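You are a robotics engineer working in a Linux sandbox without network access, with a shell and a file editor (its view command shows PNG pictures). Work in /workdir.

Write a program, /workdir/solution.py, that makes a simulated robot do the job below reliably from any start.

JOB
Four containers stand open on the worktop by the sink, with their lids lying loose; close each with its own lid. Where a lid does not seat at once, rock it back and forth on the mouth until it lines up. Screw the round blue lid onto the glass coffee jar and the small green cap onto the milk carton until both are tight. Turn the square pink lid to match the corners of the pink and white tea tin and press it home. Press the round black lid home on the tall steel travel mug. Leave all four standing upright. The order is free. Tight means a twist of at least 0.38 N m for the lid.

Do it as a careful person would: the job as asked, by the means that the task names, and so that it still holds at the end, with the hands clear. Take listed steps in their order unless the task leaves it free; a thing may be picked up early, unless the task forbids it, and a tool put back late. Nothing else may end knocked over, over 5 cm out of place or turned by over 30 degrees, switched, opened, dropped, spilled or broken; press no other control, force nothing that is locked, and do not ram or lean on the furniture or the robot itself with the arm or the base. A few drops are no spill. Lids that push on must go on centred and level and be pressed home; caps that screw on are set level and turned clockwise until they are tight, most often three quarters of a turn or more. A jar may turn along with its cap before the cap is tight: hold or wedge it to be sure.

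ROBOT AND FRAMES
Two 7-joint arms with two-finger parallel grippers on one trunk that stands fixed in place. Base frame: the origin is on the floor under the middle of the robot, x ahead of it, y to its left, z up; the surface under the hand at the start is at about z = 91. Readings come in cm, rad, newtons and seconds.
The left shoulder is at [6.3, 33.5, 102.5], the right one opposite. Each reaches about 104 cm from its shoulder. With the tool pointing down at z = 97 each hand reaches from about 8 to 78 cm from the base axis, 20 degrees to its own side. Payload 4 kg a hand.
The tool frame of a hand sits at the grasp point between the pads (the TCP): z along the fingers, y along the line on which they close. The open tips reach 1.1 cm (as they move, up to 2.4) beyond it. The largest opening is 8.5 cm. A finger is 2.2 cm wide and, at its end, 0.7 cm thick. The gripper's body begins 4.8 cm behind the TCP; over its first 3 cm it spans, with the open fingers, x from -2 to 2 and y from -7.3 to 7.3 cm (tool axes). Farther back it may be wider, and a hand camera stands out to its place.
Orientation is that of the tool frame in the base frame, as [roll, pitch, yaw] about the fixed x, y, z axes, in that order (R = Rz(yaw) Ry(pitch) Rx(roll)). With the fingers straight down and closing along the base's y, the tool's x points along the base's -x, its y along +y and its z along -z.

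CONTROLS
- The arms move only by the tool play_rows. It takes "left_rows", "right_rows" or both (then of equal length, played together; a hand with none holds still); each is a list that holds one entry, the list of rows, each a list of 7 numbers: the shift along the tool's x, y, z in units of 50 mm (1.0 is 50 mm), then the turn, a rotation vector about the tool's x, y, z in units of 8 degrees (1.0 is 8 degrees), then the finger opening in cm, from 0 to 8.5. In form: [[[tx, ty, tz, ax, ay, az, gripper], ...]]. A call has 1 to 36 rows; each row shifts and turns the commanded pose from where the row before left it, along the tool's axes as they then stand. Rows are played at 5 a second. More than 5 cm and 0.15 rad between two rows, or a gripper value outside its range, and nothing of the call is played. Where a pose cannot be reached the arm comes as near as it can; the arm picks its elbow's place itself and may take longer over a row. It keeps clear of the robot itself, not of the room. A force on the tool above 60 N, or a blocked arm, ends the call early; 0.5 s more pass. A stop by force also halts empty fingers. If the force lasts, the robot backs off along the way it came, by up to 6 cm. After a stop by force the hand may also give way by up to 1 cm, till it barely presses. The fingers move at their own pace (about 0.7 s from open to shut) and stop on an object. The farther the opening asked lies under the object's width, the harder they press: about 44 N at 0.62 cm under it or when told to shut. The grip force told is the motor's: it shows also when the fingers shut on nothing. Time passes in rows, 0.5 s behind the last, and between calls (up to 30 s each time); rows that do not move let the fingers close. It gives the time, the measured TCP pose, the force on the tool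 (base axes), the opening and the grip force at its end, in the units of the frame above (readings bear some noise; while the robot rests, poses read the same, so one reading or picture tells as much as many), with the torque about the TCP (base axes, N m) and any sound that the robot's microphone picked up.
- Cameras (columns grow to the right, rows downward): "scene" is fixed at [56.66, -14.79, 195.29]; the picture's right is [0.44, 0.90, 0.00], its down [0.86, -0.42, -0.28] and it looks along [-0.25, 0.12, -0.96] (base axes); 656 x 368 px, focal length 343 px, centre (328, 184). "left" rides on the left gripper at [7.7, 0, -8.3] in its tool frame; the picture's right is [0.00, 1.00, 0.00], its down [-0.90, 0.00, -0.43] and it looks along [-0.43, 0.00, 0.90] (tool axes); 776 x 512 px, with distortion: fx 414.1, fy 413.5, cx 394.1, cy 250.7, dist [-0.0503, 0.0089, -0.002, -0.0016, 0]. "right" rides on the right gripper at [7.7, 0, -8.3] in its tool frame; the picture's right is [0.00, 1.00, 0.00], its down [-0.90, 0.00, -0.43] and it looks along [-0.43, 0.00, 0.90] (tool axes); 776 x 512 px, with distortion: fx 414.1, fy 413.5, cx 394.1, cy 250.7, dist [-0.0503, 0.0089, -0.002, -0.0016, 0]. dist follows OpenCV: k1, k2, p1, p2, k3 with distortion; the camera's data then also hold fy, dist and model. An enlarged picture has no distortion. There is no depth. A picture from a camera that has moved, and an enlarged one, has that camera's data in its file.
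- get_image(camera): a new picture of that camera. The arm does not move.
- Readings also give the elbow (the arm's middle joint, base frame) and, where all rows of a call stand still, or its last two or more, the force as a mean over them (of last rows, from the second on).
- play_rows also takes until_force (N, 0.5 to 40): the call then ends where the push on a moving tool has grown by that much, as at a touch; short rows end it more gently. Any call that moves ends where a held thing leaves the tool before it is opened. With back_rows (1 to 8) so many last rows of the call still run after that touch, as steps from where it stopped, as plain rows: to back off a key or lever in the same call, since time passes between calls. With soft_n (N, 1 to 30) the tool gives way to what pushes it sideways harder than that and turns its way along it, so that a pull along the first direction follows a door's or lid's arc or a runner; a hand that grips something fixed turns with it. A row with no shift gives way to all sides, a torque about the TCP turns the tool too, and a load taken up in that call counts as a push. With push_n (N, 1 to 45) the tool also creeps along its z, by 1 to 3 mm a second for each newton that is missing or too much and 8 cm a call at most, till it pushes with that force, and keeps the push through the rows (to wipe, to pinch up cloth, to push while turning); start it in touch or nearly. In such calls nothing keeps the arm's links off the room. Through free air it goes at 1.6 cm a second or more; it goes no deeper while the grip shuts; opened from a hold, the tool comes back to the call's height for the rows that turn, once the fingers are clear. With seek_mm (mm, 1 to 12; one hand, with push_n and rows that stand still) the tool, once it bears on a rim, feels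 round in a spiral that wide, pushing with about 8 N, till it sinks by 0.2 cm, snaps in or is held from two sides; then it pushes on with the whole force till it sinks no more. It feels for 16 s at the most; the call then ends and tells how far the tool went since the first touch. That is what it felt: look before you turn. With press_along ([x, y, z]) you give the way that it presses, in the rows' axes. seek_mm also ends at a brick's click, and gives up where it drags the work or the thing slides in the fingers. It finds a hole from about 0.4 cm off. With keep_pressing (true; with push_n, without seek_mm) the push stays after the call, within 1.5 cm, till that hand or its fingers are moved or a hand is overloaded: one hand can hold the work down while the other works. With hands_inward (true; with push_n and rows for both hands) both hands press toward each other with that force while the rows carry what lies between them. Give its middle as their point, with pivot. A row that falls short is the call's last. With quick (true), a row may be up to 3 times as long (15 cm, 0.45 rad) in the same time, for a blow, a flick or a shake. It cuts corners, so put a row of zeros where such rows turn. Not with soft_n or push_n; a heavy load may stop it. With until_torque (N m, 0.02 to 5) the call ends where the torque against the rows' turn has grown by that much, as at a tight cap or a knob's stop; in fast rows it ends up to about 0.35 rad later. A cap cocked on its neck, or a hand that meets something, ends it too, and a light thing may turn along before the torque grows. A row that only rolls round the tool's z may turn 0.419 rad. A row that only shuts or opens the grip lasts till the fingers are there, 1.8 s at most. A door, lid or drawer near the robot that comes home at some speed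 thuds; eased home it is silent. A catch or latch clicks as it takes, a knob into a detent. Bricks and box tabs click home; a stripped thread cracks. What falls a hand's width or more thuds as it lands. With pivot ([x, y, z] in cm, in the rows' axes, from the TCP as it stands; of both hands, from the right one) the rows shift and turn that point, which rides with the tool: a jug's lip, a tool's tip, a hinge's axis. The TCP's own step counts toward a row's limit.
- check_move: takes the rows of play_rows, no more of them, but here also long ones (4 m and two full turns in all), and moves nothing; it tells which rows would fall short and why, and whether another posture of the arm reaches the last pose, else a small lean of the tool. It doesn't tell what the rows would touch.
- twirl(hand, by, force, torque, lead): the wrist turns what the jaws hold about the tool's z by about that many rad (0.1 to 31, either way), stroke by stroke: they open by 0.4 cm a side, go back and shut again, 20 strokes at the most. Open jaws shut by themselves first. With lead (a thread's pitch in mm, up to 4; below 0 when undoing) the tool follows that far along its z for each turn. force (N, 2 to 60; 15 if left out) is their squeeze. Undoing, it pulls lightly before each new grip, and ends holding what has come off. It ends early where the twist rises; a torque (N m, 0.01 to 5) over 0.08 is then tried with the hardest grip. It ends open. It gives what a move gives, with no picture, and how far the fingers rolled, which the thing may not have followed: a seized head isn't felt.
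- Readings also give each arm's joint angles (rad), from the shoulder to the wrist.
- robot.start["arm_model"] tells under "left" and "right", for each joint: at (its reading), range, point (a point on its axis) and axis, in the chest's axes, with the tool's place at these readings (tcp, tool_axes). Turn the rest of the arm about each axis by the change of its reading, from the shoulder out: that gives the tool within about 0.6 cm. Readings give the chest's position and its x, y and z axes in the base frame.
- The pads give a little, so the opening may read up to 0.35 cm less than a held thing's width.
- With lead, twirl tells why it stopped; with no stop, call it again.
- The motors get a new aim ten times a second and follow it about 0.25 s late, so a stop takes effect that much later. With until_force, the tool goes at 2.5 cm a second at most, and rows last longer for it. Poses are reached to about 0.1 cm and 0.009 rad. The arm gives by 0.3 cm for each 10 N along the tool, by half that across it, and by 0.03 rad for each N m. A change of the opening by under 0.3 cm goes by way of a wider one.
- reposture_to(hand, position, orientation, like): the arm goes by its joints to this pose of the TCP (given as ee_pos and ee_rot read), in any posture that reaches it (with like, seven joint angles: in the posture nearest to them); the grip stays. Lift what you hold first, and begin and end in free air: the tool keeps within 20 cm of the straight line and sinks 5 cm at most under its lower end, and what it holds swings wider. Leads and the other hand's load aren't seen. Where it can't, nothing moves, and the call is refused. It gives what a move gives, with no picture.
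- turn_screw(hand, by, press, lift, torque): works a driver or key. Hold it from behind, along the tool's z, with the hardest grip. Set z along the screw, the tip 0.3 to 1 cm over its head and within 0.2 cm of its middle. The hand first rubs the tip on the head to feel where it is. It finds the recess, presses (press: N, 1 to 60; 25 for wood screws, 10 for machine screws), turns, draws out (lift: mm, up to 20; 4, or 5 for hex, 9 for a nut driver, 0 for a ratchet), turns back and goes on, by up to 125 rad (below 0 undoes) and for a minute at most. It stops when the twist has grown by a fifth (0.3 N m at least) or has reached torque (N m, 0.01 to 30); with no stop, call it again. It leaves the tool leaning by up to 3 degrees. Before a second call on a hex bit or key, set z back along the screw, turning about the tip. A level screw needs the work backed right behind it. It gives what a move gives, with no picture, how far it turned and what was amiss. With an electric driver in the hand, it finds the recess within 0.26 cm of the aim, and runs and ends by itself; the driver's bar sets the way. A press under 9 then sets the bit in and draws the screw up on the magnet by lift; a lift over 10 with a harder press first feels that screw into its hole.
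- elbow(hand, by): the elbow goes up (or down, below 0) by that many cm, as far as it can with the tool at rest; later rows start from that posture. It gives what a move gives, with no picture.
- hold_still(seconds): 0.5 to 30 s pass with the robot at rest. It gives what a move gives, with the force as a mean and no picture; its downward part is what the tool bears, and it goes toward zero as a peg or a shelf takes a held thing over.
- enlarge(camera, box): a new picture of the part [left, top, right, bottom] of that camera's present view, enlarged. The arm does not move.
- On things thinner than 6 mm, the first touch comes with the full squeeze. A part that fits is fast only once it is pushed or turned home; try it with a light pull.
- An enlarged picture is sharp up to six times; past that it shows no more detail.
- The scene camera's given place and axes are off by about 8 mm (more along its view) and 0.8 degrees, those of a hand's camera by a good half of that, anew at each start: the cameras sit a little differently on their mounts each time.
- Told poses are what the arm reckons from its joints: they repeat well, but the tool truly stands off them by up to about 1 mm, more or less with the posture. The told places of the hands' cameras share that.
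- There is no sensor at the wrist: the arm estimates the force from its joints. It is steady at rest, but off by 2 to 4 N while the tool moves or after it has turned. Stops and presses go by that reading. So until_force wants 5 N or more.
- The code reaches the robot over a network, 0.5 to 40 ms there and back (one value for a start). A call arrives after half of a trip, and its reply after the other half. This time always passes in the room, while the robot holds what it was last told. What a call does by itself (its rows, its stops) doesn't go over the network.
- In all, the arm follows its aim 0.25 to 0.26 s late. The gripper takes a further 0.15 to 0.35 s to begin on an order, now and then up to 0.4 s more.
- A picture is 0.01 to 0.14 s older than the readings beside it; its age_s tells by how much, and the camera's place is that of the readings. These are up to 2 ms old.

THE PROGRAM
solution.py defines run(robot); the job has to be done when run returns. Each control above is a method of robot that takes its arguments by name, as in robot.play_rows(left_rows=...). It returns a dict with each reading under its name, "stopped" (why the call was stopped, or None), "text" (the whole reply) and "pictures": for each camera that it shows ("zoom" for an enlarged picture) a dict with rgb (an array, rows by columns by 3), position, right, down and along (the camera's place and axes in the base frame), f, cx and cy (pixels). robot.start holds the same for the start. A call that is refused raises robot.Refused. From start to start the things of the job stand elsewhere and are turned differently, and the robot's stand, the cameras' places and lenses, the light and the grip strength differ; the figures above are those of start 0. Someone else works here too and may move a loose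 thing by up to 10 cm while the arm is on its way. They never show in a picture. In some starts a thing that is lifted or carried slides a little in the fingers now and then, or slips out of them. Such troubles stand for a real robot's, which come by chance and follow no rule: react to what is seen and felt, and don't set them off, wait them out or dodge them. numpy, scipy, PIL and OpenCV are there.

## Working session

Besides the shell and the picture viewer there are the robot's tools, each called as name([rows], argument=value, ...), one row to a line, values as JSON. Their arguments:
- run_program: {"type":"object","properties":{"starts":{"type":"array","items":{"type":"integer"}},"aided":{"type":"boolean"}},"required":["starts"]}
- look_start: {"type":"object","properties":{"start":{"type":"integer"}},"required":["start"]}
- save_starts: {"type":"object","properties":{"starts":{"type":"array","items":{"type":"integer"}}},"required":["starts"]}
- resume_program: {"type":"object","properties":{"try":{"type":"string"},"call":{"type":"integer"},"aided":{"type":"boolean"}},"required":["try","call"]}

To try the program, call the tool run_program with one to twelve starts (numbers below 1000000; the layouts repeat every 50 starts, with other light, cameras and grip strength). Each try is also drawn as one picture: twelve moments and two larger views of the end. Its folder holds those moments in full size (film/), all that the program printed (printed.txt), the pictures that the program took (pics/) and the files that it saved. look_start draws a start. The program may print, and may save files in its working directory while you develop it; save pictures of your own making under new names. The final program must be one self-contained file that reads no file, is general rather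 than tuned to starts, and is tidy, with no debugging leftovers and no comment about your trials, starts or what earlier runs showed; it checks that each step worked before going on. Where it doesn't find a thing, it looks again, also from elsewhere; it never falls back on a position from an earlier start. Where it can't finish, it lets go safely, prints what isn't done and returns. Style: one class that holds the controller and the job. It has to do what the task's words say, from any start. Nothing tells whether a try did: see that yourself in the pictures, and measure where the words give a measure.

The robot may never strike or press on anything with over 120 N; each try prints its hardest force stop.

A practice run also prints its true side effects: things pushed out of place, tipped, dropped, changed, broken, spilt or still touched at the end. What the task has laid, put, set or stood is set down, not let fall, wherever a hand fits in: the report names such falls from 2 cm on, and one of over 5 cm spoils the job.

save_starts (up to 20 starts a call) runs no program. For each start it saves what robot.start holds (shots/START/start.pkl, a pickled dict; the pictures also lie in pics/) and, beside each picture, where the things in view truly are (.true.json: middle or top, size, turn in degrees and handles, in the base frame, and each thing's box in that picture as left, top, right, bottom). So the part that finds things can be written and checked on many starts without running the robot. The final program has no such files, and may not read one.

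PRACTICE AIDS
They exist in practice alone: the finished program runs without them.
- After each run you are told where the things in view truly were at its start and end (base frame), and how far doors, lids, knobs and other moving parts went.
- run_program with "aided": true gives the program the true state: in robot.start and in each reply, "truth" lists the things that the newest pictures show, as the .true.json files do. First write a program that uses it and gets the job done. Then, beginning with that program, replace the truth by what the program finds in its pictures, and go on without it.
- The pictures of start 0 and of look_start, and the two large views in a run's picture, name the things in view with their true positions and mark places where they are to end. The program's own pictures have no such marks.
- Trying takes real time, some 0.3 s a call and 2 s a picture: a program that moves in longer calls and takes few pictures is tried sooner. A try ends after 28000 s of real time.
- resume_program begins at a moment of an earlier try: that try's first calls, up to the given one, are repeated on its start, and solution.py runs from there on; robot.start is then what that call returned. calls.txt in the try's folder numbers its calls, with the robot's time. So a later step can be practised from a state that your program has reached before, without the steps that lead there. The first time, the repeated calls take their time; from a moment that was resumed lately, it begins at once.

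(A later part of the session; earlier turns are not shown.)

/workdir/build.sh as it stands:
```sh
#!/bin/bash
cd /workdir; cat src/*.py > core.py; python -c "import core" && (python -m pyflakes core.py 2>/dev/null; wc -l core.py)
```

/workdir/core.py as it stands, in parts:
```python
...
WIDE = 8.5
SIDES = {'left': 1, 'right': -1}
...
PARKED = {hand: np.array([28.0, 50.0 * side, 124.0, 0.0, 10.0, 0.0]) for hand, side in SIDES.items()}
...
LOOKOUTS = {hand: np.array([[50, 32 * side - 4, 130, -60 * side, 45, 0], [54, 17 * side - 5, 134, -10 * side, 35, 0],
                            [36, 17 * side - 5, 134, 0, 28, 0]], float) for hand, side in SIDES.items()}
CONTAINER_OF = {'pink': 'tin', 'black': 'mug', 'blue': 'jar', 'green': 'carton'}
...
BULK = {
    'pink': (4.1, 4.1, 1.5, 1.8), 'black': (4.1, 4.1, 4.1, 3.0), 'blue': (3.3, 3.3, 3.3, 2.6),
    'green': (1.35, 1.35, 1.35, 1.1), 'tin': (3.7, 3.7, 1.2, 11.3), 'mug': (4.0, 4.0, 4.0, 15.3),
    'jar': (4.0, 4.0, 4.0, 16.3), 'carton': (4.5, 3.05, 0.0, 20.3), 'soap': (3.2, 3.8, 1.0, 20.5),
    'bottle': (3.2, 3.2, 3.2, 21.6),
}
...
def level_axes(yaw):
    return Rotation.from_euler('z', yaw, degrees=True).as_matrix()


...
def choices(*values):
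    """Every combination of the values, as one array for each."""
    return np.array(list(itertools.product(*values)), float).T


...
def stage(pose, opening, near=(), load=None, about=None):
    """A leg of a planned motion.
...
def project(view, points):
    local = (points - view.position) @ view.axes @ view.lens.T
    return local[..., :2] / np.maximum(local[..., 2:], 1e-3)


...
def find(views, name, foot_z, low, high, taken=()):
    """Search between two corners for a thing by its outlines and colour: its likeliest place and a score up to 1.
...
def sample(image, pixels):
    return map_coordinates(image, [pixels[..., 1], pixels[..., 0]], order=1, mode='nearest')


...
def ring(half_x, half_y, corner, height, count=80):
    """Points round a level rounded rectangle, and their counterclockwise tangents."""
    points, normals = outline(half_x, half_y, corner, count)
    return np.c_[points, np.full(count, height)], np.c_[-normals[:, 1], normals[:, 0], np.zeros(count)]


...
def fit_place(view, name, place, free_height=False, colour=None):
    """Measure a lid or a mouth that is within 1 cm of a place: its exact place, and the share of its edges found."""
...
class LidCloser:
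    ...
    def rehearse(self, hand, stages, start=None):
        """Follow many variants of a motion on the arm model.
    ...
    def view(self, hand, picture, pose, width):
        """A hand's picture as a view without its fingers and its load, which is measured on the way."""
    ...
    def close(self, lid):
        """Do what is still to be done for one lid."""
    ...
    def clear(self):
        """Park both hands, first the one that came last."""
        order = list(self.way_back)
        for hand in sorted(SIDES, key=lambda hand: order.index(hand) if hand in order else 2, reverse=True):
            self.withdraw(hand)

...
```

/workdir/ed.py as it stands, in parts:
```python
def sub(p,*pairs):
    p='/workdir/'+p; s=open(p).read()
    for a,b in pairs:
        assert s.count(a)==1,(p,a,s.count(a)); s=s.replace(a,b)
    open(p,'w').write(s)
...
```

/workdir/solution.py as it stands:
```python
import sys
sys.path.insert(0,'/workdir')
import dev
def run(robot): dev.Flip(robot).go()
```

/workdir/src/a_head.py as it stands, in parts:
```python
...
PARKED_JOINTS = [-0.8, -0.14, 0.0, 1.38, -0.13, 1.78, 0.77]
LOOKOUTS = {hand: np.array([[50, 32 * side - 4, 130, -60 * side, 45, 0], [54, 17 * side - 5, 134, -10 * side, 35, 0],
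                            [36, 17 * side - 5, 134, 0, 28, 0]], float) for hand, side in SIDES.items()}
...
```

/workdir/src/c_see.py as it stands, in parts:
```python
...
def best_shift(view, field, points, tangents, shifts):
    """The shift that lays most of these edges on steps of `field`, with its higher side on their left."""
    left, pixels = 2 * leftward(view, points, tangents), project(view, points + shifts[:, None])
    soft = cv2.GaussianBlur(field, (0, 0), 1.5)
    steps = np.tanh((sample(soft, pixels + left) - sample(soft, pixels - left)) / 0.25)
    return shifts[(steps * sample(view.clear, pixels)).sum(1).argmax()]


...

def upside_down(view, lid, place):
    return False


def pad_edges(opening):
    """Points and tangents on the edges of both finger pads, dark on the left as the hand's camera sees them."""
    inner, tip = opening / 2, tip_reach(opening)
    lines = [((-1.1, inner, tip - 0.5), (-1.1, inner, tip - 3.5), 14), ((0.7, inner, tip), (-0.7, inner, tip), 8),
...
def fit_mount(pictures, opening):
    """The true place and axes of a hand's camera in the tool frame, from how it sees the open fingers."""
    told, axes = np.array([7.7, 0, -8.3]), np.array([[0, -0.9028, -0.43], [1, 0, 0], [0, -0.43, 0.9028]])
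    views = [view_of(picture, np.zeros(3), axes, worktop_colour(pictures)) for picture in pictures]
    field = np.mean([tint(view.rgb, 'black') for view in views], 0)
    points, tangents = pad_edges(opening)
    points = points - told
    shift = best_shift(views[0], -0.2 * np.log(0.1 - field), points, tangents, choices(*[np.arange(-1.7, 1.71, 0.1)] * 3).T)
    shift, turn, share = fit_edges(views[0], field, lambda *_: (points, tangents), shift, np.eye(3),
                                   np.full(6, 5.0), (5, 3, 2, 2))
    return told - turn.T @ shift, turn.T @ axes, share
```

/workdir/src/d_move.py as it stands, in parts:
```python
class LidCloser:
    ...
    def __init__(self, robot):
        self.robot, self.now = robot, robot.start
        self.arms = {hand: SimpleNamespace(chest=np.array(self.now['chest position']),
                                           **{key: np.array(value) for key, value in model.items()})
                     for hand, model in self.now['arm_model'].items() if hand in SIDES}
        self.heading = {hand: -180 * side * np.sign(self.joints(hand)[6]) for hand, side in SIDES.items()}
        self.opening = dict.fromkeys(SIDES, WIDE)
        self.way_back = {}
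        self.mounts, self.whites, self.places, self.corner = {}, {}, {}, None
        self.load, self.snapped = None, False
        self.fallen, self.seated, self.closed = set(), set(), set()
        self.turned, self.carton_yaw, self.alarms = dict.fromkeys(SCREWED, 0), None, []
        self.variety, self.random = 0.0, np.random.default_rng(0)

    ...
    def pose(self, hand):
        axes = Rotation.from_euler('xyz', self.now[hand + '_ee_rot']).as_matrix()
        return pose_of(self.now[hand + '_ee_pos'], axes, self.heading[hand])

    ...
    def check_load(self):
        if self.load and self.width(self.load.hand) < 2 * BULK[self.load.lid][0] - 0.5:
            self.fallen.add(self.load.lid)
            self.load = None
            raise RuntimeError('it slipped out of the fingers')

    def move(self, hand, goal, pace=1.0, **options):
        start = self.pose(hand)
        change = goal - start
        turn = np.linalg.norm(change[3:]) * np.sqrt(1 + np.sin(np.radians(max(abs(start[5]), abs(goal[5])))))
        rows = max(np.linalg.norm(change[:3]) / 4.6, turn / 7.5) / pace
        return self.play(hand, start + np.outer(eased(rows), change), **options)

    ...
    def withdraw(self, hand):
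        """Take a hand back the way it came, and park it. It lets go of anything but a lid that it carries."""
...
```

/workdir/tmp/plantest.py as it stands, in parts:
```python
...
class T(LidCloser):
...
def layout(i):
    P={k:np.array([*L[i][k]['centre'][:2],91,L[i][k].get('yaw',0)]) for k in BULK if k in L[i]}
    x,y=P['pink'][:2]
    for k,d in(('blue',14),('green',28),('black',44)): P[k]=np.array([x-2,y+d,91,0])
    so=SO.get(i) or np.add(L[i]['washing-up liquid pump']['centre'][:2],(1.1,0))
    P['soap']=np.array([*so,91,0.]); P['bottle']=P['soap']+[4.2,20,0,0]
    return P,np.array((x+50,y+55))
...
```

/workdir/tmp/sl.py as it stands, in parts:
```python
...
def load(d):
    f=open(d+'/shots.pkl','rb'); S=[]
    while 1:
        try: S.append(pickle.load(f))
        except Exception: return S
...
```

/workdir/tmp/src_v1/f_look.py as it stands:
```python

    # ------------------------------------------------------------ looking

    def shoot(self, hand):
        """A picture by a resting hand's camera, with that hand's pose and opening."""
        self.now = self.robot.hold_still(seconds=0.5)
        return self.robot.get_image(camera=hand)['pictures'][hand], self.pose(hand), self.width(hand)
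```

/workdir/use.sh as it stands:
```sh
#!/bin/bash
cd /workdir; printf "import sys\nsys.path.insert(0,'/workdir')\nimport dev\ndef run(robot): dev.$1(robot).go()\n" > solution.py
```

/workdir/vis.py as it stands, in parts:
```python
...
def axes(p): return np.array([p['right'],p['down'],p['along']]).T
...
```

```bash
cd /workdir && cat src/g_job.py
```

```text
    # ------------------------------------------------------------ carrying lids

    def reach_for(self, hand, lid, heading, lean):
        """Bring a hand to just short of a lid."""
        self.approach(hand, short_of(self.grip_pose(lid, heading, lean)))
        return self.look(hand)

    def take(self, hand, lid, heading, lean):
        """Grip a lid by its rim, from just short of it."""
        pose = self.grip_pose(lid, heading, lean)
        self.way_back[hand] = short_of(pose)
        self.fingers(hand, loose(lid))
        self.settle(hand, raised(pose, BULK[lid][3]))
        self.settle(hand, pose)
        self.grip(hand, lid, 2 * BULK[lid][0])

    def pick(self, lid):
        """Pick a lid up, in a grip that suits its container. Tells whether it is the right way up."""
        way = cheapest(self.plan_set(lid), 'bring it to its container')
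        view = self.reach_for(way.hand, lid, way.heading, way.lean)
        self.locate(view, lid)
        upright = not (lid in self.fallen and upside_down(view, lid, self.places[lid]))
        self.take(way.hand, lid, way.heading, way.lean)
        pose, place = self.pose(way.hand), self.places.pop(lid)
        axes = tool_axes(pose)
        self.load = SimpleNamespace(hand=way.hand, lid=lid, axes=axes.T @ level_axes(pose[3]),
                                    foot=(place[:3] - pose[:3]) @ axes * [1, 0, 1])
        del self.way_back[way.hand]
        self.move(way.hand, aloft(pose), pace=0.6)
        return upright

    def release(self, place):
        hand, lid = self.load.hand, self.load.lid
        self.load, self.places[lid] = None, np.array(place)
        self.fingers(hand, loose(lid))

    def set_down(self):
        """Set the held lid down on the worktop."""
        hand, way = self.load.hand, cheapest(self.plan_down(), 'set it down')
        self.move(hand, aloft(way.pose), pace=0.7)
        self.glance(hand)
        if not self.move(hand, raised(self.holding_at(way.place), 1), until_force=9):
            self.move(hand, raised(self.holding_at(way.place), -0.6), pace=0.04, until_force=6)
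        self.release(way.place)
        self.withdraw(hand)

    def turn_over(self):
        """Pass the held lid to the other hand, which takes it from the other side, and set it down."""
        giver, lid = self.load.hand, self.load.lid
        taker = OTHER[giver]
        self.withdraw(giver)
        self.look(giver)
        way = cheapest(self.plan_handover(), 'turn it over')
        self.move(giver, way.give, pace=0.7)
        self.settle(giver, way.give)
        self.way_back[taker] = shifted(way.take, [0, 0, -8])
        self.opening[taker] = loose(lid)
        self.move(taker, self.way_back[taker])
        self.settle(taker, shifted(way.take, [0, 0, -BULK[lid][3] - 0.5]))
        self.move(taker, way.take, pace=0.05, until_force=15)
        self.grip(taker, lid, 2 * BULK[lid][0])
        self.load = SimpleNamespace(hand=taker, lid=lid, axes=np.diag([1.0, -1, -1]), foot=grip_point(lid, 0))
        self.fingers(giver, loose(lid))
        self.move(taker, self.way_back.pop(taker), pace=0.3)
        self.withdraw(giver)
        self.withdraw(taker)
        self.set_down()

    # ------------------------------------------------------------ seating and pressing

    def depth(self):
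        """How far the held lid's foot is under the rim of its container."""
        foot = shifted(self.pose(self.load.hand), self.load.foot)
        return self.mouth(CONTAINER_OF[self.load.lid])[2] - foot[2]

    def put(self):
        """Set the held lid on its container, centred and level, and let go of it."""
        hand, lid = self.load.hand, self.load.lid
        container, lean = CONTAINER_OF[lid], self.pose(hand)[4]
        way = cheapest(self.plan_put(hand, lid, self.load.foot[None], self.pose(hand)[None], self.joints(hand)[None]),
                       'bring it to its container')
        lookout = posed(self.mouth(container), way.heading, lean, sight_point(way.distance))
        self.approach(hand, lookout)
        for _ in range(2):
            self.locate(self.look(hand), container)
            mouth = self.mouth(container)
            mouth[3] = way.heading + (wrapped(mouth[3] - way.heading, PERIOD[lid]) if lid in PERIOD else 0)
            if self.seat(mouth):
                break
            self.move(hand, raised(self.holding_at(mouth), 1.5), pace=0.3)
            self.move(hand, lookout, pace=0.5)
        else:
            raise RuntimeError('it does not seat')
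        self.places[lid], self.load = mouth - [0, 0, HOME[lid], 0], None
        self.seated.add(lid)
        self.turned[lid] = 0
        if lid == 'green':
            self.swing(hand, mouth, FIRST_TURN, pace=0.6, push_n=PUSH[lid], until_torque=0.7)
            self.turned[lid] = mouth[3] - self.pose(hand)[3]
        self.fingers(hand, loose(lid))

    def seat(self, mouth):
        """Lower the held lid onto a mouth, and rock it if it catches. Tells whether it went in."""
        hand, lid = self.load.hand, self.load.lid
        self.feel_to(hand, raised(self.holding_at(mouth), 1.5))
        self.settle(hand, raised(self.holding_at(mouth), 0.4))
        self.snapped = False
        self.move(hand, raised(self.holding_at(mouth), -SEATED[lid]), pace=0.04, until_force=6)
        self.stay(hand, 5, push_n=PUSH[lid])
        for tilt in ([0, 4, 0], [0, 0, 4], [5, 3, 3]):
            if self.snapped or self.depth() > 0.7 * SEATED[lid]:
                break
            self.rock(hand, lid, self.load.foot, tilt)
        return self.snapped or 0.7 * SEATED[lid] < self.depth() < HOME[lid] + 0.6

    def rock(self, hand, lid, foot, tilt):
        """Rock a gripped lid back and forth about its foot, under a light push."""
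        middle = shifted(self.pose(hand), foot)
        sway = np.outer(np.sin(np.linspace(0, 4 * np.pi, 17)), [0, 0, 0, *tilt])
        self.play(hand, shifted(middle + sway, -foot), push_n=PUSH[lid])

    def press(self, hand, lid):
        """Press a seated lid home with the shut fingertips: in its middle, and round that if need be."""
        pose, foot = self.pose(hand), self.mouth(CONTAINER_OF[lid]) - [0, 0, HOME[lid], 0]
        home = raised(posed(foot, pose[3], pose[4], point_under_tips(0.5, pose[4], 0)), BULK[lid][3])
        self.move(hand, np.r_[pose[:2], home[2] + 2, pose[3:]], pace=0.4)
        self.fingers(hand, 0.5)
        for x, y in ((0, 0), (1.5, 0), (-1.5, 0), (0, 1.5), (0, -1.5)):
            spot = home + [x, y, 0, 0, 0, 0]
            self.move(hand, raised(spot, 2), pace=0.4)
            self.move(hand, raised(spot, 0.7), until_force=8)
            self.stay(hand, 10, push_n=35)
            is_home = self.snapped or self.pose(hand)[2] < home[2]
            self.move(hand, raised(self.pose(hand), 5), pace=0.4)
            if is_home:
                self.places[lid] = foot
                self.closed.add(lid)
                return
        self.seated.discard(lid)
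        raise RuntimeError('it does not go home')

    # ------------------------------------------------------------ screwing

    def tighten(self, lid):
        """Hold a container with one hand and screw its lid tight with the other."""
        container = CONTAINER_OF[lid]
        for _ in range(3):
            way = cheapest(self.plan_tighten(lid), f'hold the {TITLES[container]}')
            if not way.spin:
                break
            if self.carton_yaw is None:
                self.carton_yaw = self.places['carton'][3]
            self.spin_carton(self.places['carton'][3] - way.spin)
        else:
            raise RuntimeError('the milk carton does not turn to where a hand can hold it')
        holder, turn = way.hand, way.turn
        self.approach(holder, self.hold_poses(container, *way.hold)[0])
        self.locate(self.look(holder), self.showing(lid))
        _, before, hold = self.hold_poses(container, *way.hold)
        self.feel_to(holder, before)
        self.way_back[holder] = before
        self.settle(holder, hold)
        self.grip(holder, container, 7.7 if container == 'jar' else 6.0)
        self.locate(self.reach_for(turn.hand, lid, turn.heading, turn.lean), self.showing(lid))
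        self.take(turn.hand, lid, turn.heading, turn.lean)
        self.screw(turn.hand, lid, turn.swing)
        if self.turned[lid] < 0.7 * SNUG_TURN:
            self.unscrew(turn.hand, lid, turn.swing)
            raise RuntimeError('it went on askew')
        self.closed.add(lid)

    def screw(self, hand, lid, swing):
        """Turn a gripped lid stroke by stroke, until it has clearly borne the twist that makes it tight."""
        centre, start, last = self.places[lid], self.pose(hand), 0
        for _ in range(8 + int(300 / swing)):
            self.grip(hand, lid, 2 * BULK[lid][0])
            by = np.clip(SNUG_TURN + 55 - self.turned[lid], 18 if last > TIGHT / 2 else 35, swing)
            if self.swing(hand, centre, by, pace=0.5, push_n=PUSH[lid], until_torque=TIGHT + 0.3):
                self.swing(hand, centre, 7, pace=0.3)
            by, twist = start[3] - self.pose(hand)[3], self.twist(hand, centre)
            self.turned[lid] += by
            self.fingers(hand, loose(lid))
            twist -= self.twist(hand, centre)
            parts = eased(abs(by) / 7.5)
            self.play(hand, swung(np.tile(start, (len(parts), 1)), centre, by * (1 - parts)))
            if twist > TIGHT + 0.25 or min(twist, last) > TIGHT:
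                return
            last = twist
        raise RuntimeError('it does not grow tight')

    def unscrew(self, hand, lid, swing):
        """Turn a lid back until it lies loose on its mouth, and rock it level."""
        for _ in range(2 + int(self.turned[lid] / swing)):
            self.swing(hand, self.places[lid], swing)
            self.grip(hand, lid, 2 * BULK[lid][0])
            self.swing(hand, self.places[lid], -swing, pace=0.5)
            self.fingers(hand, loose(lid))
        self.turned[lid] = 0
        self.grip(hand, lid, 2 * BULK[lid][0])
        self.rock(hand, lid, grip_point(lid, self.pose(hand)[4]), [0, 4, 3])

    def spin_carton(self, yaw):
        """Turn the carton on the spot to this yaw, by its cap, which takes it along once it is snug."""
        way = cheapest(self.plan_turn('left', 'green') + self.plan_turn('right', 'green'), 'reach the green cap')
        hand, clockwise = way.hand, yaw < self.places['carton'][3]
        heading = way.heading if clockwise else way.heading - way.swing
        view = self.reach_for(hand, 'green', heading, way.lean)
        for _ in range(4 + int(450 / way.swing)):
            self.locate(view, 'carton')
            rest = (self.places['carton'][3] - yaw) * (1 if clockwise else -1)
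            if rest < 6:
                self.withdraw(hand)
                return
            by = min(rest + max(SNUG_TURN - self.turned['green'], 0), way.swing) * (1 if clockwise else -1)
            self.take(hand, 'green', heading, way.lean)
            self.places['carton'][3] -= by / 2
            self.swing(hand, self.places['green'], by, pace=0.5, **({'push_n': PUSH['green']} if clockwise else {}))
            self.turned['green'] = min(self.turned['green'] + abs(by), SNUG_TURN)
            self.fingers(hand, loose('green'))
            self.swing(hand, self.places['green'], -by)
            self.opening[hand] = WIDE
            self.move(hand, self.way_back.pop(hand), pace=0.4)
            view = self.look(hand)
        raise RuntimeError('the milk carton does not turn with its cap')

    # ------------------------------------------------------------ the job

    def done(self, lid):
        return lid in self.closed and not (lid == 'green' and self.carton_yaw is not None)

    def close(self, lid):
        """Do what is still to be done for one lid."""
        for name in (lid, CONTAINER_OF[lid]):
            if name not in self.places:
                raise RuntimeError(f'the {TITLES[name]} is not to be found')
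        if lid not in self.seated:
            if not self.pick(lid):
                self.turn_over()
                if not self.pick(lid):
                    raise RuntimeError('it lies upside down')
            hand = self.load.hand
            self.put()
            if lid not in SCREWED:
                self.press(hand, lid)
            self.withdraw(hand)
        if lid in SCREWED and lid not in self.closed:
            self.tighten(lid)
            self.clear()
        if lid == 'green' and self.carton_yaw is not None:
            self.spin_carton(self.carton_yaw)
            self.carton_yaw = None

    def clear(self):
        """Park both hands, first the one that came last."""
        order = list(self.way_back)
        for hand in sorted(SIDES, key=lambda hand: order.index(hand) if hand in order else 2, reverse=True):
            self.withdraw(hand)

    def regroup(self):
        """Get both hands empty and clear, and see how things stand. Tells whether that worked."""
        for _ in range(4):
            try:
                self.clear()
                self.survey()
                if self.load:
                    self.set_down()
                return True
            except (RuntimeError, self.robot.Refused) as trouble:
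                print(f'While clearing the hands: {trouble}.')
        return False

    def run(self):
        for hand, side in SIDES.items():
            self.move(hand, np.array([32, 36 * side, 122, 0.55 * self.heading[hand], 0, 0]))
            self.withdraw(hand)
        ready = self.regroup()
        for _, lid, again in itertools.product(range(2), CONTAINER_OF, range(3)):
            if ready and not self.done(lid):
                self.variety = 0.7 * again
                try:
                    self.close(lid)
                except (RuntimeError, self.robot.Refused) as trouble:
                    print(f'Trouble with the {TITLES[lid]}: {trouble}.')
                ready = self.regroup()
        for lid, container in CONTAINER_OF.items():
            if lid not in self.closed:
                print(f'Not done: the {TITLES[container]} is not closed with the {TITLES[lid]}.')
        if self.carton_yaw is not None:
            print('Not done: the milk carton is not turned back to how it stood.')


def run(robot):
    LidCloser(robot).run()
```

```bash
cd /workdir && cat tmp/v4.py; ls runs | tail -20; df -h . | tail -1
```

```text
import sys; sys.path.insert(0,'/workdir/tmp')
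from held import *
from collections import defaultdict
S=load('runs/017_start60'); M,W=calib(S); V=[mk(s,M,W) for s in S[:6]]; c=find_corner(V); print(c)
for n in LOOKS: print(n,*find(V,n,91,c-[64,66],c-2))
K=defaultdict(list)
for d in sorted(glob.glob('runs/01[4567]*')):
    S=load(d); M,W=calib(S)
    for s in S:
        pic,p,w=s['shot']
        if s['load'] or p[2]>104 or w<8: continue
        T={n:place_of(n,t) for n,t in s['T'].items()}; v=mk(s,M,W)
        for l in CONTAINER_OF:
            if np.linalg.norm(T[l][:3]-shifted(p,[0,0,7])[:3])<4 and T[l][2]<92:
                v.rgb=v.rgb.astype(np.float16); v.clear=v.clear.astype(np.uint8); K[l,s['T'][l]['tilt']>90].append((d[-3:],v,T[l]))
pickle.dump(dict(K),open('tmp/close.pkl','wb'))
ims=[]
for l in CONTAINER_OF:
    for d,v,t in (K[l,True]+K[l,False][::-2])[:7]:
        v.rgb=v.rgb.astype(np.float32); P=hull_points(l,t); im=draw(v,[P[::1]],'',1.1,180); px=project(v,P); c=px.mean(0); k=90/abs(px-c).max()/1.1
        im=cv2.warpAffine(bgr(v),np.array([[k,0,90-k*c[0]],[0,k,90-k*c[1]]]),(180,180),flags=cv2.INTER_CUBIC); cv2.putText(im,f'{d} L{v.pose[4]:.0f}',(2,12),0,.42,(0,0,255),1); ims.append(im)
print({k:len(v) for k,v in K.items()}); tile(ims,7)
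013_start112
014_start151
014_start152
014_start153
014_start154
015_start0
015_start107
015_start53
015_start55
015_start58
015_start59
015_start67
015_start69
016_start0
016_start53
016_start56
016_start67
017_start113
017_start51
017_start60
/dev/vda        252G  3.9G   78G   5% /
```

```bash
cd /workdir && cat > tmp/ud.py <<'E'
import sys; sys.path.insert(0,'/workdir'); sys.path.insert(0,'/workdir/tmp')
import pickle
from core import *
K=pickle.load(open('tmp/close.pkl','rb'))
rows=[]
for l in CONTAINER_OF:
    ims=[]
    for inv in (True,False):
        for d,v,t in K[l,inv][:12]:
            v.rgb=v.rgb.astype(np.float32); v.clear=v.clear.astype(np.float32)
            h=BULK[l][0]*1.15; away=t[:2]-v.position[:2]; a=np.degrees(np.arctan2(away[1],away[0]))
            g=np.stack(np.meshgrid(np.linspace(h,-h,100),np.linspace(h,-h,100),indexing='ij'),-1)
            P=np.concatenate([g,np.full((100,100,1),BULK[l][3])],-1)@level_axes(a).T+t[:3]
            px=project(v,P); im=np.stack([sample(v.rgb[...,k],px) for k in range(3)],-1)
            im=im/np.median(im[35:65,35:65].max(-1))*0.6
            im=(np.clip(im,0,1)*255).astype(np.uint8)[...,::-1].copy()
            cv2.putText(im,f'{np.degrees(np.arctan2(np.linalg.norm(away),v.position[2]-t[2])):.0f}',(1,10),0,.35,(0,0,255),1); ims.append(im)
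    rows.append(np.hstack(ims[:14]))
cv2.imwrite('tmp/o.png',np.vstack(rows))
E
python tmp/ud.py
```

```text
(no output)
```

View /workdir/tmp/o.png

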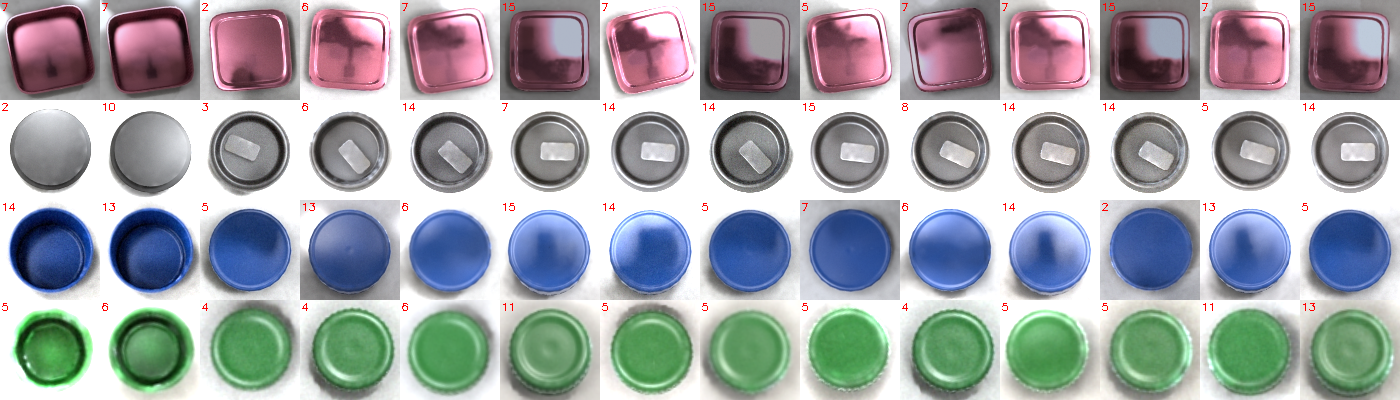

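```bash
cd /workdir && cat > tmp/ud2.py <<'E'
import sys; sys.path.insert(0,'/workdir'); sys.path.insert(0,'/workdir/tmp')
import pickle
from core import *
np.set_printoptions(precision=2,suppress=True,linewidth=220)
K=pickle.load(open('tmp/close.pkl','rb'))
for l in CONTAINER_OF:
    for inv in (True,False):
        out=[]
        for i,(d,v,t) in enumerate(K[l,inv]):
            v.rgb=v.rgb.astype(np.float32); v.clear=v.clear.astype(np.float32)
            p,sh=fit_place(v,l,find([v],l,91,t[:2]-2,t[:2]+2)[0])
            pts=ring(*BULK[l])[0]@level_axes(p[3]).T
            s=np.arange(0.1,0.96,0.05)
            P=p[:3]+pts*np.c_[s,s,np.ones(len(s))][:,None]
            prof=np.median(sample(v.rgb.max(-1),project(v,P)),1)
            if i<3: print(l,inv,round(sh,2),(p-t)[:2],prof/np.median(prof[:10]))
            out.append(prof[10:17].min()/np.median(prof[:10]))
        print('   ==',l,inv,np.array(out))
E
python tmp/ud2.py
```

```text
pink True 0.61 [-0.11  0.07] [0.95 0.97 0.99 1.   1.   0.99 1.01 1.03 1.04 1.04 1.05 1.   0.64 0.43 0.43 0.4  0.53 0.81]
pink True 0.63 [-0.08  0.1 ] [0.93 0.95 0.98 0.99 1.   1.   1.02 1.03 1.03 1.04 1.05 0.98 0.61 0.42 0.41 0.39 0.51 0.79]
   == pink True [0.4  0.39]
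pink False 0.99 [ 0.04 -0.  ] [1.09 1.07 1.05 1.03 1.   1.   0.98 1.   0.98 0.97 0.95 0.93 0.92 1.16 1.32 0.9  0.98 1.18]
pink False 0.9 [ 0.01 -0.07] [0.76 0.81 0.84 0.92 0.98 1.02 1.08 1.15 1.17 1.19 1.21 1.24 1.26 1.25 1.43 1.41 1.39 1.23]
pink False 0.89 [-0.03 -0.01] [0.93 0.94 0.96 0.99 1.   1.   1.05 1.06 1.08 1.09 1.23 1.28 1.3  1.28 1.46 1.25 1.2  1.07]
   == pink False [0.9  1.21 1.2  0.94 1.38 0.91 1.06 0.76 1.21 1.01 1.15 0.98 1.35 0.95 1.31]
black True 0.69 [-0.09 -0.05] [1.   1.   1.01 1.01 1.01 1.   0.98 0.98 0.96 0.94 0.96 0.95 0.93 0.92 0.96 0.83 0.79 1.62]
black True 0.77 [-0.11 -0.03] [1.01 1.02 1.02 1.   1.01 1.   1.   0.99 0.98 0.97 0.94 0.92 0.9  0.89 0.89 0.76 0.67 1.6 ]
   == black True [0.79 0.67]
black False 0.77 [-0.    0.01] [1.27 1.28 1.26 0.98 0.98 0.99 1.   1.   0.99 1.   0.95 0.9  0.49 0.31 0.57 0.94 0.77 1.89]
black False 0.88 [-0.   -0.07] [1.3  1.33 1.33 0.94 0.94 0.96 0.99 1.   1.01 1.   0.9  0.85 0.52 0.44 0.75 1.11 0.97 1.99]
black False 0.84 [-0.04 -0.03] [1.28 1.32 1.19 1.02 1.01 0.99 0.98 0.95 0.95 0.93 0.9  0.79 0.51 0.42 0.76 1.01 1.08 2.35]
   == black False [0.31 0.44 0.42 0.47 0.51 0.4  0.5  0.44 0.52 0.57 0.45 0.58 0.43 0.5  0.56 0.36]
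blue True 0.65 [-0.09  0.12] [1.06 1.08 1.05 1.03 1.02 0.98 0.94 0.85 0.78 0.72 0.7  0.62 0.6  0.64 0.6  0.6  0.97 1.42]
blue True 0.62 [-0.07  0.11] [1.09 1.08 1.06 1.04 1.02 0.98 0.9  0.85 0.79 0.71 0.69 0.67 0.63 0.65 0.64 0.66 1.   1.5 ]
   == blue True [0.6  0.63]
blue False 0.76 [-0.01 -0.08] [1.05 1.05 1.03 1.02 1.   0.98 0.97 0.99 0.98 1.   1.03 1.08 1.1  1.11 1.11 1.07 1.26 1.13]
blue False 0.66 [ 0.04 -0.05] [1.03 1.03 1.02 1.01 1.01 0.99 0.99 0.97 0.98 0.97 0.98 0.97 0.98 0.99 0.93 0.85 0.92 1.12]
blue False 0.54 [-0.02  0.08] [1.   0.99 0.99 0.99 0.99 1.   1.01 1.02 1.04 1.07 1.11 1.14 1.17 1.19 1.21 1.17 1.27 1.31]
   == blue False [1.03 0.85 1.11 1.17 1.16 1.01 0.99 1.16 1.31 0.98 1.27 1.03 0.99 1.   1.   1.02 0.91]
green True 0.56 [ 0.03 -0.05] [1.23 1.17 1.11 1.06 1.01 0.97 0.95 0.95 0.99 0.92 0.87 0.66 0.62 0.9  1.08 1.61 2.23 2.59]
green True 0.59 [-0.05 -0.09] [1.13 1.1  1.06 1.02 1.   1.   0.97 0.84 0.77 0.77 0.73 0.66 0.51 0.58 0.69 0.88 1.21 1.54]
   == green True [0.62 0.51]
green False 0.95 [0.04 0.05] [1.02 1.   1.01 1.   1.   1.   1.01 0.99 0.99 0.98 0.98 0.96 0.98 1.07 1.06 1.02 0.86 1.  ]
green False 0.99 [-0.1  -0.07] [0.99 1.01 1.01 1.01 1.   1.   1.   1.   0.99 0.98 0.97 0.96 0.92 1.04 1.08 1.01 0.79 1.01]
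green False 0.82 [-0.03 -0.04] [1.   0.99 1.   1.   1.   1.   1.   1.   1.   1.   1.   0.99 0.99 1.06 1.11 1.07 0.94 0.99]
   == green False [0.86 0.79 0.94 0.85 0.85 0.99 1.   0.78 0.99 0.98 0.99 0.89 0.89 1.02]
```

```bash
cd /workdir && cat ed.py && python - <<'E'
from ed import sub
sub('src/c_see.py',('''def upside_down(view, lid, place):
    return False
''','''def upside_down(view, lid, place):
    """Whether a lid lies on its back. Then its inner wall shows as a dark ring; the black lid has one on top."""
    rim = ring(*BULK[lid])[0] @ level_axes(place[3]).T
    shades = [np.median(sample(view.rgb.max(-1), project(view, place[:3] + rim * [part, part, 1])))
              for part in np.linspace(0.1, 0.75, 14)]
    return (min(shades[10:]) < 0.74 * np.median(shades[:10])) != (lid == 'black')
'''),('''    shift = best_shift(views[0], -0.2 * np.log(0.1 - field), points, tangents, choices(*[np.arange(-1.7, 1.71, 0.1)] * 3).T)
''','''    shifts = choices(*[np.arange(-1.7, 1.71, 0.1)] * 3).T
    shift = best_shift(views[0], -0.2 * np.log(0.1 - field), points, tangents, shifts)
'''))
sub('src/a_head.py',('[54, 17 * side - 5, 134, -10 * side, 35, 0]','[54, 17 * side - 5, 134, -10 * side, 41, 0]'))
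E
./build.sh; cat tmp/plantest.py | head -60; sed -i 's/out.append(prof\[10:17\].min()\/np.median(prof\[:10\]))/out.append(prof[10:14].min()\/np.median(prof[:10])); assert upside_down(v,l,p)==inv/' tmp/ud2.py; python tmp/ud2.py | grep ==
```

```text
def sub(p,*pairs):
    p='/workdir/'+p; s=open(p).read()
    for a,b in pairs:
        assert s.count(a)==1,(p,a,s.count(a)); s=s.replace(a,b)
    open(p,'w').write(s)
def between(p,a,b,new):
    p='/workdir/'+p; s=open(p).read(); i=s.index(a); j=s.index(b,i+1) if b else len(s); open(p,'w').write(s[:i]+new+s[j:])
1365 core.py
import sys,pickle,time,glob
sys.path.insert(0,'/workdir')
from core import *
np.set_printoptions(precision=1,suppress=True,linewidth=200)
st=pickle.load(open('/workdir/shots/0/start.pkl','rb'))
L=pickle.load(open('/workdir/tmp/layouts.pkl','rb'))
SO={0:(67.8,-29.2),1:(77.8,-24.9),2:(81.5,-25),3:(77.8,-25.8),6:(72.8,-32.5),8:(77.8,-33.3),10:(80.2,-25),19:(81.8,-20),4:(72.8,-25),13:(77.8,-28)}
class T(LidCloser):
    def __init__(s): super().__init__(SimpleNamespace(start=st))
    def pose(s,h): return PARKED[h]
    def joints(s,h): return np.array(PARKED_JOINTS)
def layout(i):
    P={k:np.array([*L[i][k]['centre'][:2],91,L[i][k].get('yaw',0)]) for k in BULK if k in L[i]}
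    x,y=P['pink'][:2]
    for k,d in(('blue',14),('green',28),('black',44)): P[k]=np.array([x-2,y+d,91,0])
    so=SO.get(i) or np.add(L[i]['washing-up liquid pump']['centre'][:2],(1.1,0))
    P['soap']=np.array([*so,91,0.]); P['bottle']=P['soap']+[4.2,20,0,0]
    return P,np.array((x+50,y+55))
def f(w,*ks): return ' '.join(f'{getattr(w,k):.0f}' for k in ks)
def test(t,tag):
    o=[]; t0=time.time()
    for lid,c in CONTAINER_OF.items():
        w=t.plan_set(lid) if 'set' in sys.argv else 0
        if w!=0: o.append(f"{lid[:3]} {w[0].hand[0]} {f(w[0],'lean','heading')}>{f(w[0].put,'heading','distance')} c{w[0].cost:.1f}" if w else lid+' NONE')
        t.places[lid]=t.mouth(c)-[0,0,HOME[lid],0]
        if lid in('blue','green'):
            w=t.plan_tighten(lid)
            o.append(f"HOLD {w[0].hand[0]} {w[0].hold.astype(int).tolist()} T {f(w[0].turn,'lean','heading','swing')} s{w[0].spin} c{w[0].cost:.1f}" if w else 'HOLD NONE')
    print(tag,' | '.join(o),f'{time.time()-t0:.0f}s',flush=True)
if __name__=='__main__':
    t=T()
    t.places,t.corner=layout(0)
    for h in SIDES:
        for lean in(0,22,42):
            p=np.array([0,0,0,0,lean,0.]); t.load=SimpleNamespace(hand=h,lid='black',foot=grip_point('black',lean),axes=tool_axes(p).T)
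            t0=time.time(); w=t.plan_handover(); print(h,lean,len(w),w and (w[0].give,w[0].take,w[0].cost),time.time()-t0)
            w=t.plan_down(); print('  down',len(w),w[0].place,w[0].cost)
    t.load=None
    for i in range(20):
        t.places,t.corner=layout(i); test(t,i)
   == pink True [0.43 0.42]
   == pink False [0.92 1.21 1.23 0.94 1.38 0.91 1.13 0.79 1.26 1.01 1.15 0.98 1.35 0.95 1.37]
   == black True [0.92 0.89]
   == black False [0.31 0.44 0.42 0.47 0.51 0.4  0.5  0.44 0.52 0.57 0.45 0.58 0.43 0.5  0.56 0.36]
   == blue True [0.6  0.63]
   == blue False [1.03 0.97 1.11 1.17 1.16 1.01 1.   1.16 1.31 0.99 1.27 1.03 0.99 1.   1.   1.02 0.97]
   == green True [0.62 0.51]
   == green False [0.96 0.92 0.99 0.88 0.97 0.99 1.   0.94 0.99 0.98 0.99 0.89 0.96 1.02]
```

```bash
cd /workdir && python - <<'E'
from ed import sub
sub('src/f_look.py',('''            if lid not in self.closed:
                self.seated.discard(lid)
            hits.append(''','''            if lid not in self.closed:
                self.seated.discard(lid)
            hits.append('''))
sub('src/g_job.py',('''        self.load = SimpleNamespace(hand=way.hand, lid=lid, axes=axes.T @ level_axes(pose[3]),
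                                    foot=(place[:3] - pose[:3]) @ axes * [1, 0, 1])
''','''        self.load = SimpleNamespace(hand=way.hand, lid=lid, axes=axes.T @ level_axes(pose[3]),
                                    foot=(place[:3] - pose[:3]) @ axes * [1, 0, 1])
        self.lifted.add(lid)
'''),('lid in self.fallen and','lid in self.lifted and'),
('''        for hand, side in SIDES.items():
            self.move(hand, np.array([32, 36 * side, 122, 0.55 * self.heading[hand], 0, 0]))
            self.withdraw(hand)
''','''        for hand, side in SIDES.items():
            with contextlib.suppress(RuntimeError):
                self.move(hand, np.array([32, 36 * side, 122, 0.55 * self.heading[hand], 0, 0]))
                self.withdraw(hand)
'''))
sub('src/d_move.py',('''            self.fallen.add(self.load.lid)
''',''),('self.fallen, self.seated','self.lifted, self.seated'))
E
./build.sh; cat > tmp/lo.py <<'E'
import sys; sys.path.insert(0,'/workdir/tmp')
from plantest import *
t=T(); t.places,t.corner=layout(0)
for aside in (0,1):
    for h,side in SIDES.items():
        P=LOOKOUTS[h]+aside*np.array([-3, 9 * side, -3, -10 * side, 8, 0])
        for k in (1,2,3,4):
            c,e=t.rehearse(h,[stage(p,WIDE) for p in [*P,PARKED[h]][:k]]); print(aside,h,k,c,e[-1])
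E
python tmp/lo.py; ./use.sh Logged
```

```text
1366 core.py
0 left 1 [0.5] [[-0.5  0.1 -0.1  1.2 -0.8  1.6  1.3]]
0 left 2 [0.6] [[ 0.1  0.1 -0.6  1.   0.4  1.4 -0.4]]
0 left 3 [0.9] [[ 0.2  0.  -0.7  1.   0.4  1.8 -0.8]]
0 left 4 [1.] [[-0.1 -0.2  0.5  1.4 -0.   1.8  0.6]]
0 right 1 [0.7] [[-0.6  0.2 -0.   1.1 -0.8  1.8  1.4]]
0 right 2 [0.8] [[-0.1  0.  -0.4  1.1  0.1  1.3 -0.1]]
0 right 3 [0.8] [[-0.1 -0.2 -0.5  1.1  0.1  1.7 -0.3]]
0 right 4 [0.9] [[-0.2 -0.2  0.4  1.4 -0.   1.8  0.6]]
1 left 1 [1.4] [[-0.6  0.3  0.1  1.2 -0.9  1.9  1.7]]
1 left 2 [1.5] [[-0.4 -0.2 -0.4  1.5 -0.4  1.   0.4]]
1 left 3 [1.6] [[-0.4 -0.5 -0.4  1.5 -0.3  1.5  0.1]]
1 left 4 [1.7] [[-0.5 -0.2  0.3  1.4 -0.1  1.8  0.7]]
1 right 1 [inf] [[-0.8  0.4  0.1  1.  -1.   2.   1.8]]
1 right 2 [inf] [[-0.8  0.4  0.1  1.  -1.   2.   1.8]]
1 right 3 [inf] [[-0.8  0.4  0.1  1.  -1.   2.   1.8]]
1 right 4 [inf] [[-0.8  0.4  0.1  1.  -1.   2.   1.8]]
```

```bash
cd /workdir && cat > tmp/lo.py <<'E'
import sys; sys.path.insert(0,'/workdir/tmp')
from plantest import *
t=T(); t.places,t.corner=layout(0); print(t.corner, t.arms['right'].range.T)
for off in ([-3,9,-3,-10,8,0],[-3,9,-1,10,6,0],[-4,8,0,12,5,0]):
    for h,side in SIDES.items():
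        P=LOOKOUTS[h]+np.array(off)*[1,side,1,side,1,1]
        c,e=t.rehearse(h,[stage(p,WIDE) for p in [*P,PARKED[h]]]); print(off,h,c,*e)
E
python tmp/lo.py
```

```text
[80. 27.] [[-3.1 -2.2 -3.1  0.  -3.1 -2.  -3.1]
 [ 3.1  2.2  3.1  2.5  3.1  2.   3.1]]
[-3, 9, -3, -10, 8, 0] left [1.7] [[-0.6  0.3  0.1  1.2 -0.9  1.9  1.7]] [[-0.4 -0.2 -0.4  1.5 -0.4  1.   0.4]] [[-0.4 -0.5 -0.4  1.5 -0.3  1.5  0.1]] [[-0.5 -0.2  0.3  1.4 -0.1  1.8  0.7]]
[-3, 9, -3, -10, 8, 0] right [inf] [[-0.8  0.4  0.1  1.  -1.   2.   1.8]] [[-0.8  0.4  0.1  1.  -1.   2.   1.8]] [[-0.8  0.4  0.1  1.  -1.   2.   1.8]] [[-0.8  0.4  0.1  1.  -1.   2.   1.8]]
[-3, 9, -1, 10, 6, 0] left [0.9] [[-0.6  0.1  0.1  1.4 -0.9  1.7  1.5]] [[-0.7 -0.2 -0.9  1.3  0.   1.1 -0.2]] [[-0.6 -0.4 -0.6  1.3 -0.1  1.6 -0.3]] [[-0.4 -0.2  0.3  1.4 -0.1  1.8  0.7]]
[-3, 9, -1, 10, 6, 0] right [1.1] [[-0.8  0.2  0.1  1.2 -0.9  1.8  1.6]] [[-0.6 -0.2 -0.5  1.4 -0.2  1.1  0.1]] [[-0.6 -0.4 -0.3  1.4 -0.2  1.6  0. ]] [[-0.5 -0.2  0.2  1.4 -0.1  1.8  0.7]]
[-4, 8, 0, 12, 5, 0] left [0.9] [[-0.6  0.   0.1  1.4 -0.9  1.7  1.4]] [[-0.8 -0.2 -1.   1.3  0.1  1.2 -0.3]] [[-0.7 -0.4 -0.7  1.2 -0.1  1.7 -0.3]] [[-0.4 -0.2  0.3  1.4 -0.1  1.8  0.7]]
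[-4, 8, 0, 12, 5, 0] right [1.] [[-0.8  0.2  0.2  1.2 -0.9  1.8  1.5]] [[-0.6 -0.2 -0.5  1.4 -0.1  1.2  0. ]] [[-0.6 -0.4 -0.4  1.3 -0.2  1.7 -0. ]] [[-0.5 -0.2  0.2  1.4 -0.1  1.8  0.7]]
```

```bash
cd /workdir && python - <<'E'
from ed import sub
sub('src/f_look.py',('[-3, 9 * side, -3, -10 * side, 8, 0]','[-3, 9 * side, -1, 10 * side, 6, 0]'))
E
./build.sh; ./use.sh Logged
```

```text
1366 core.py
```

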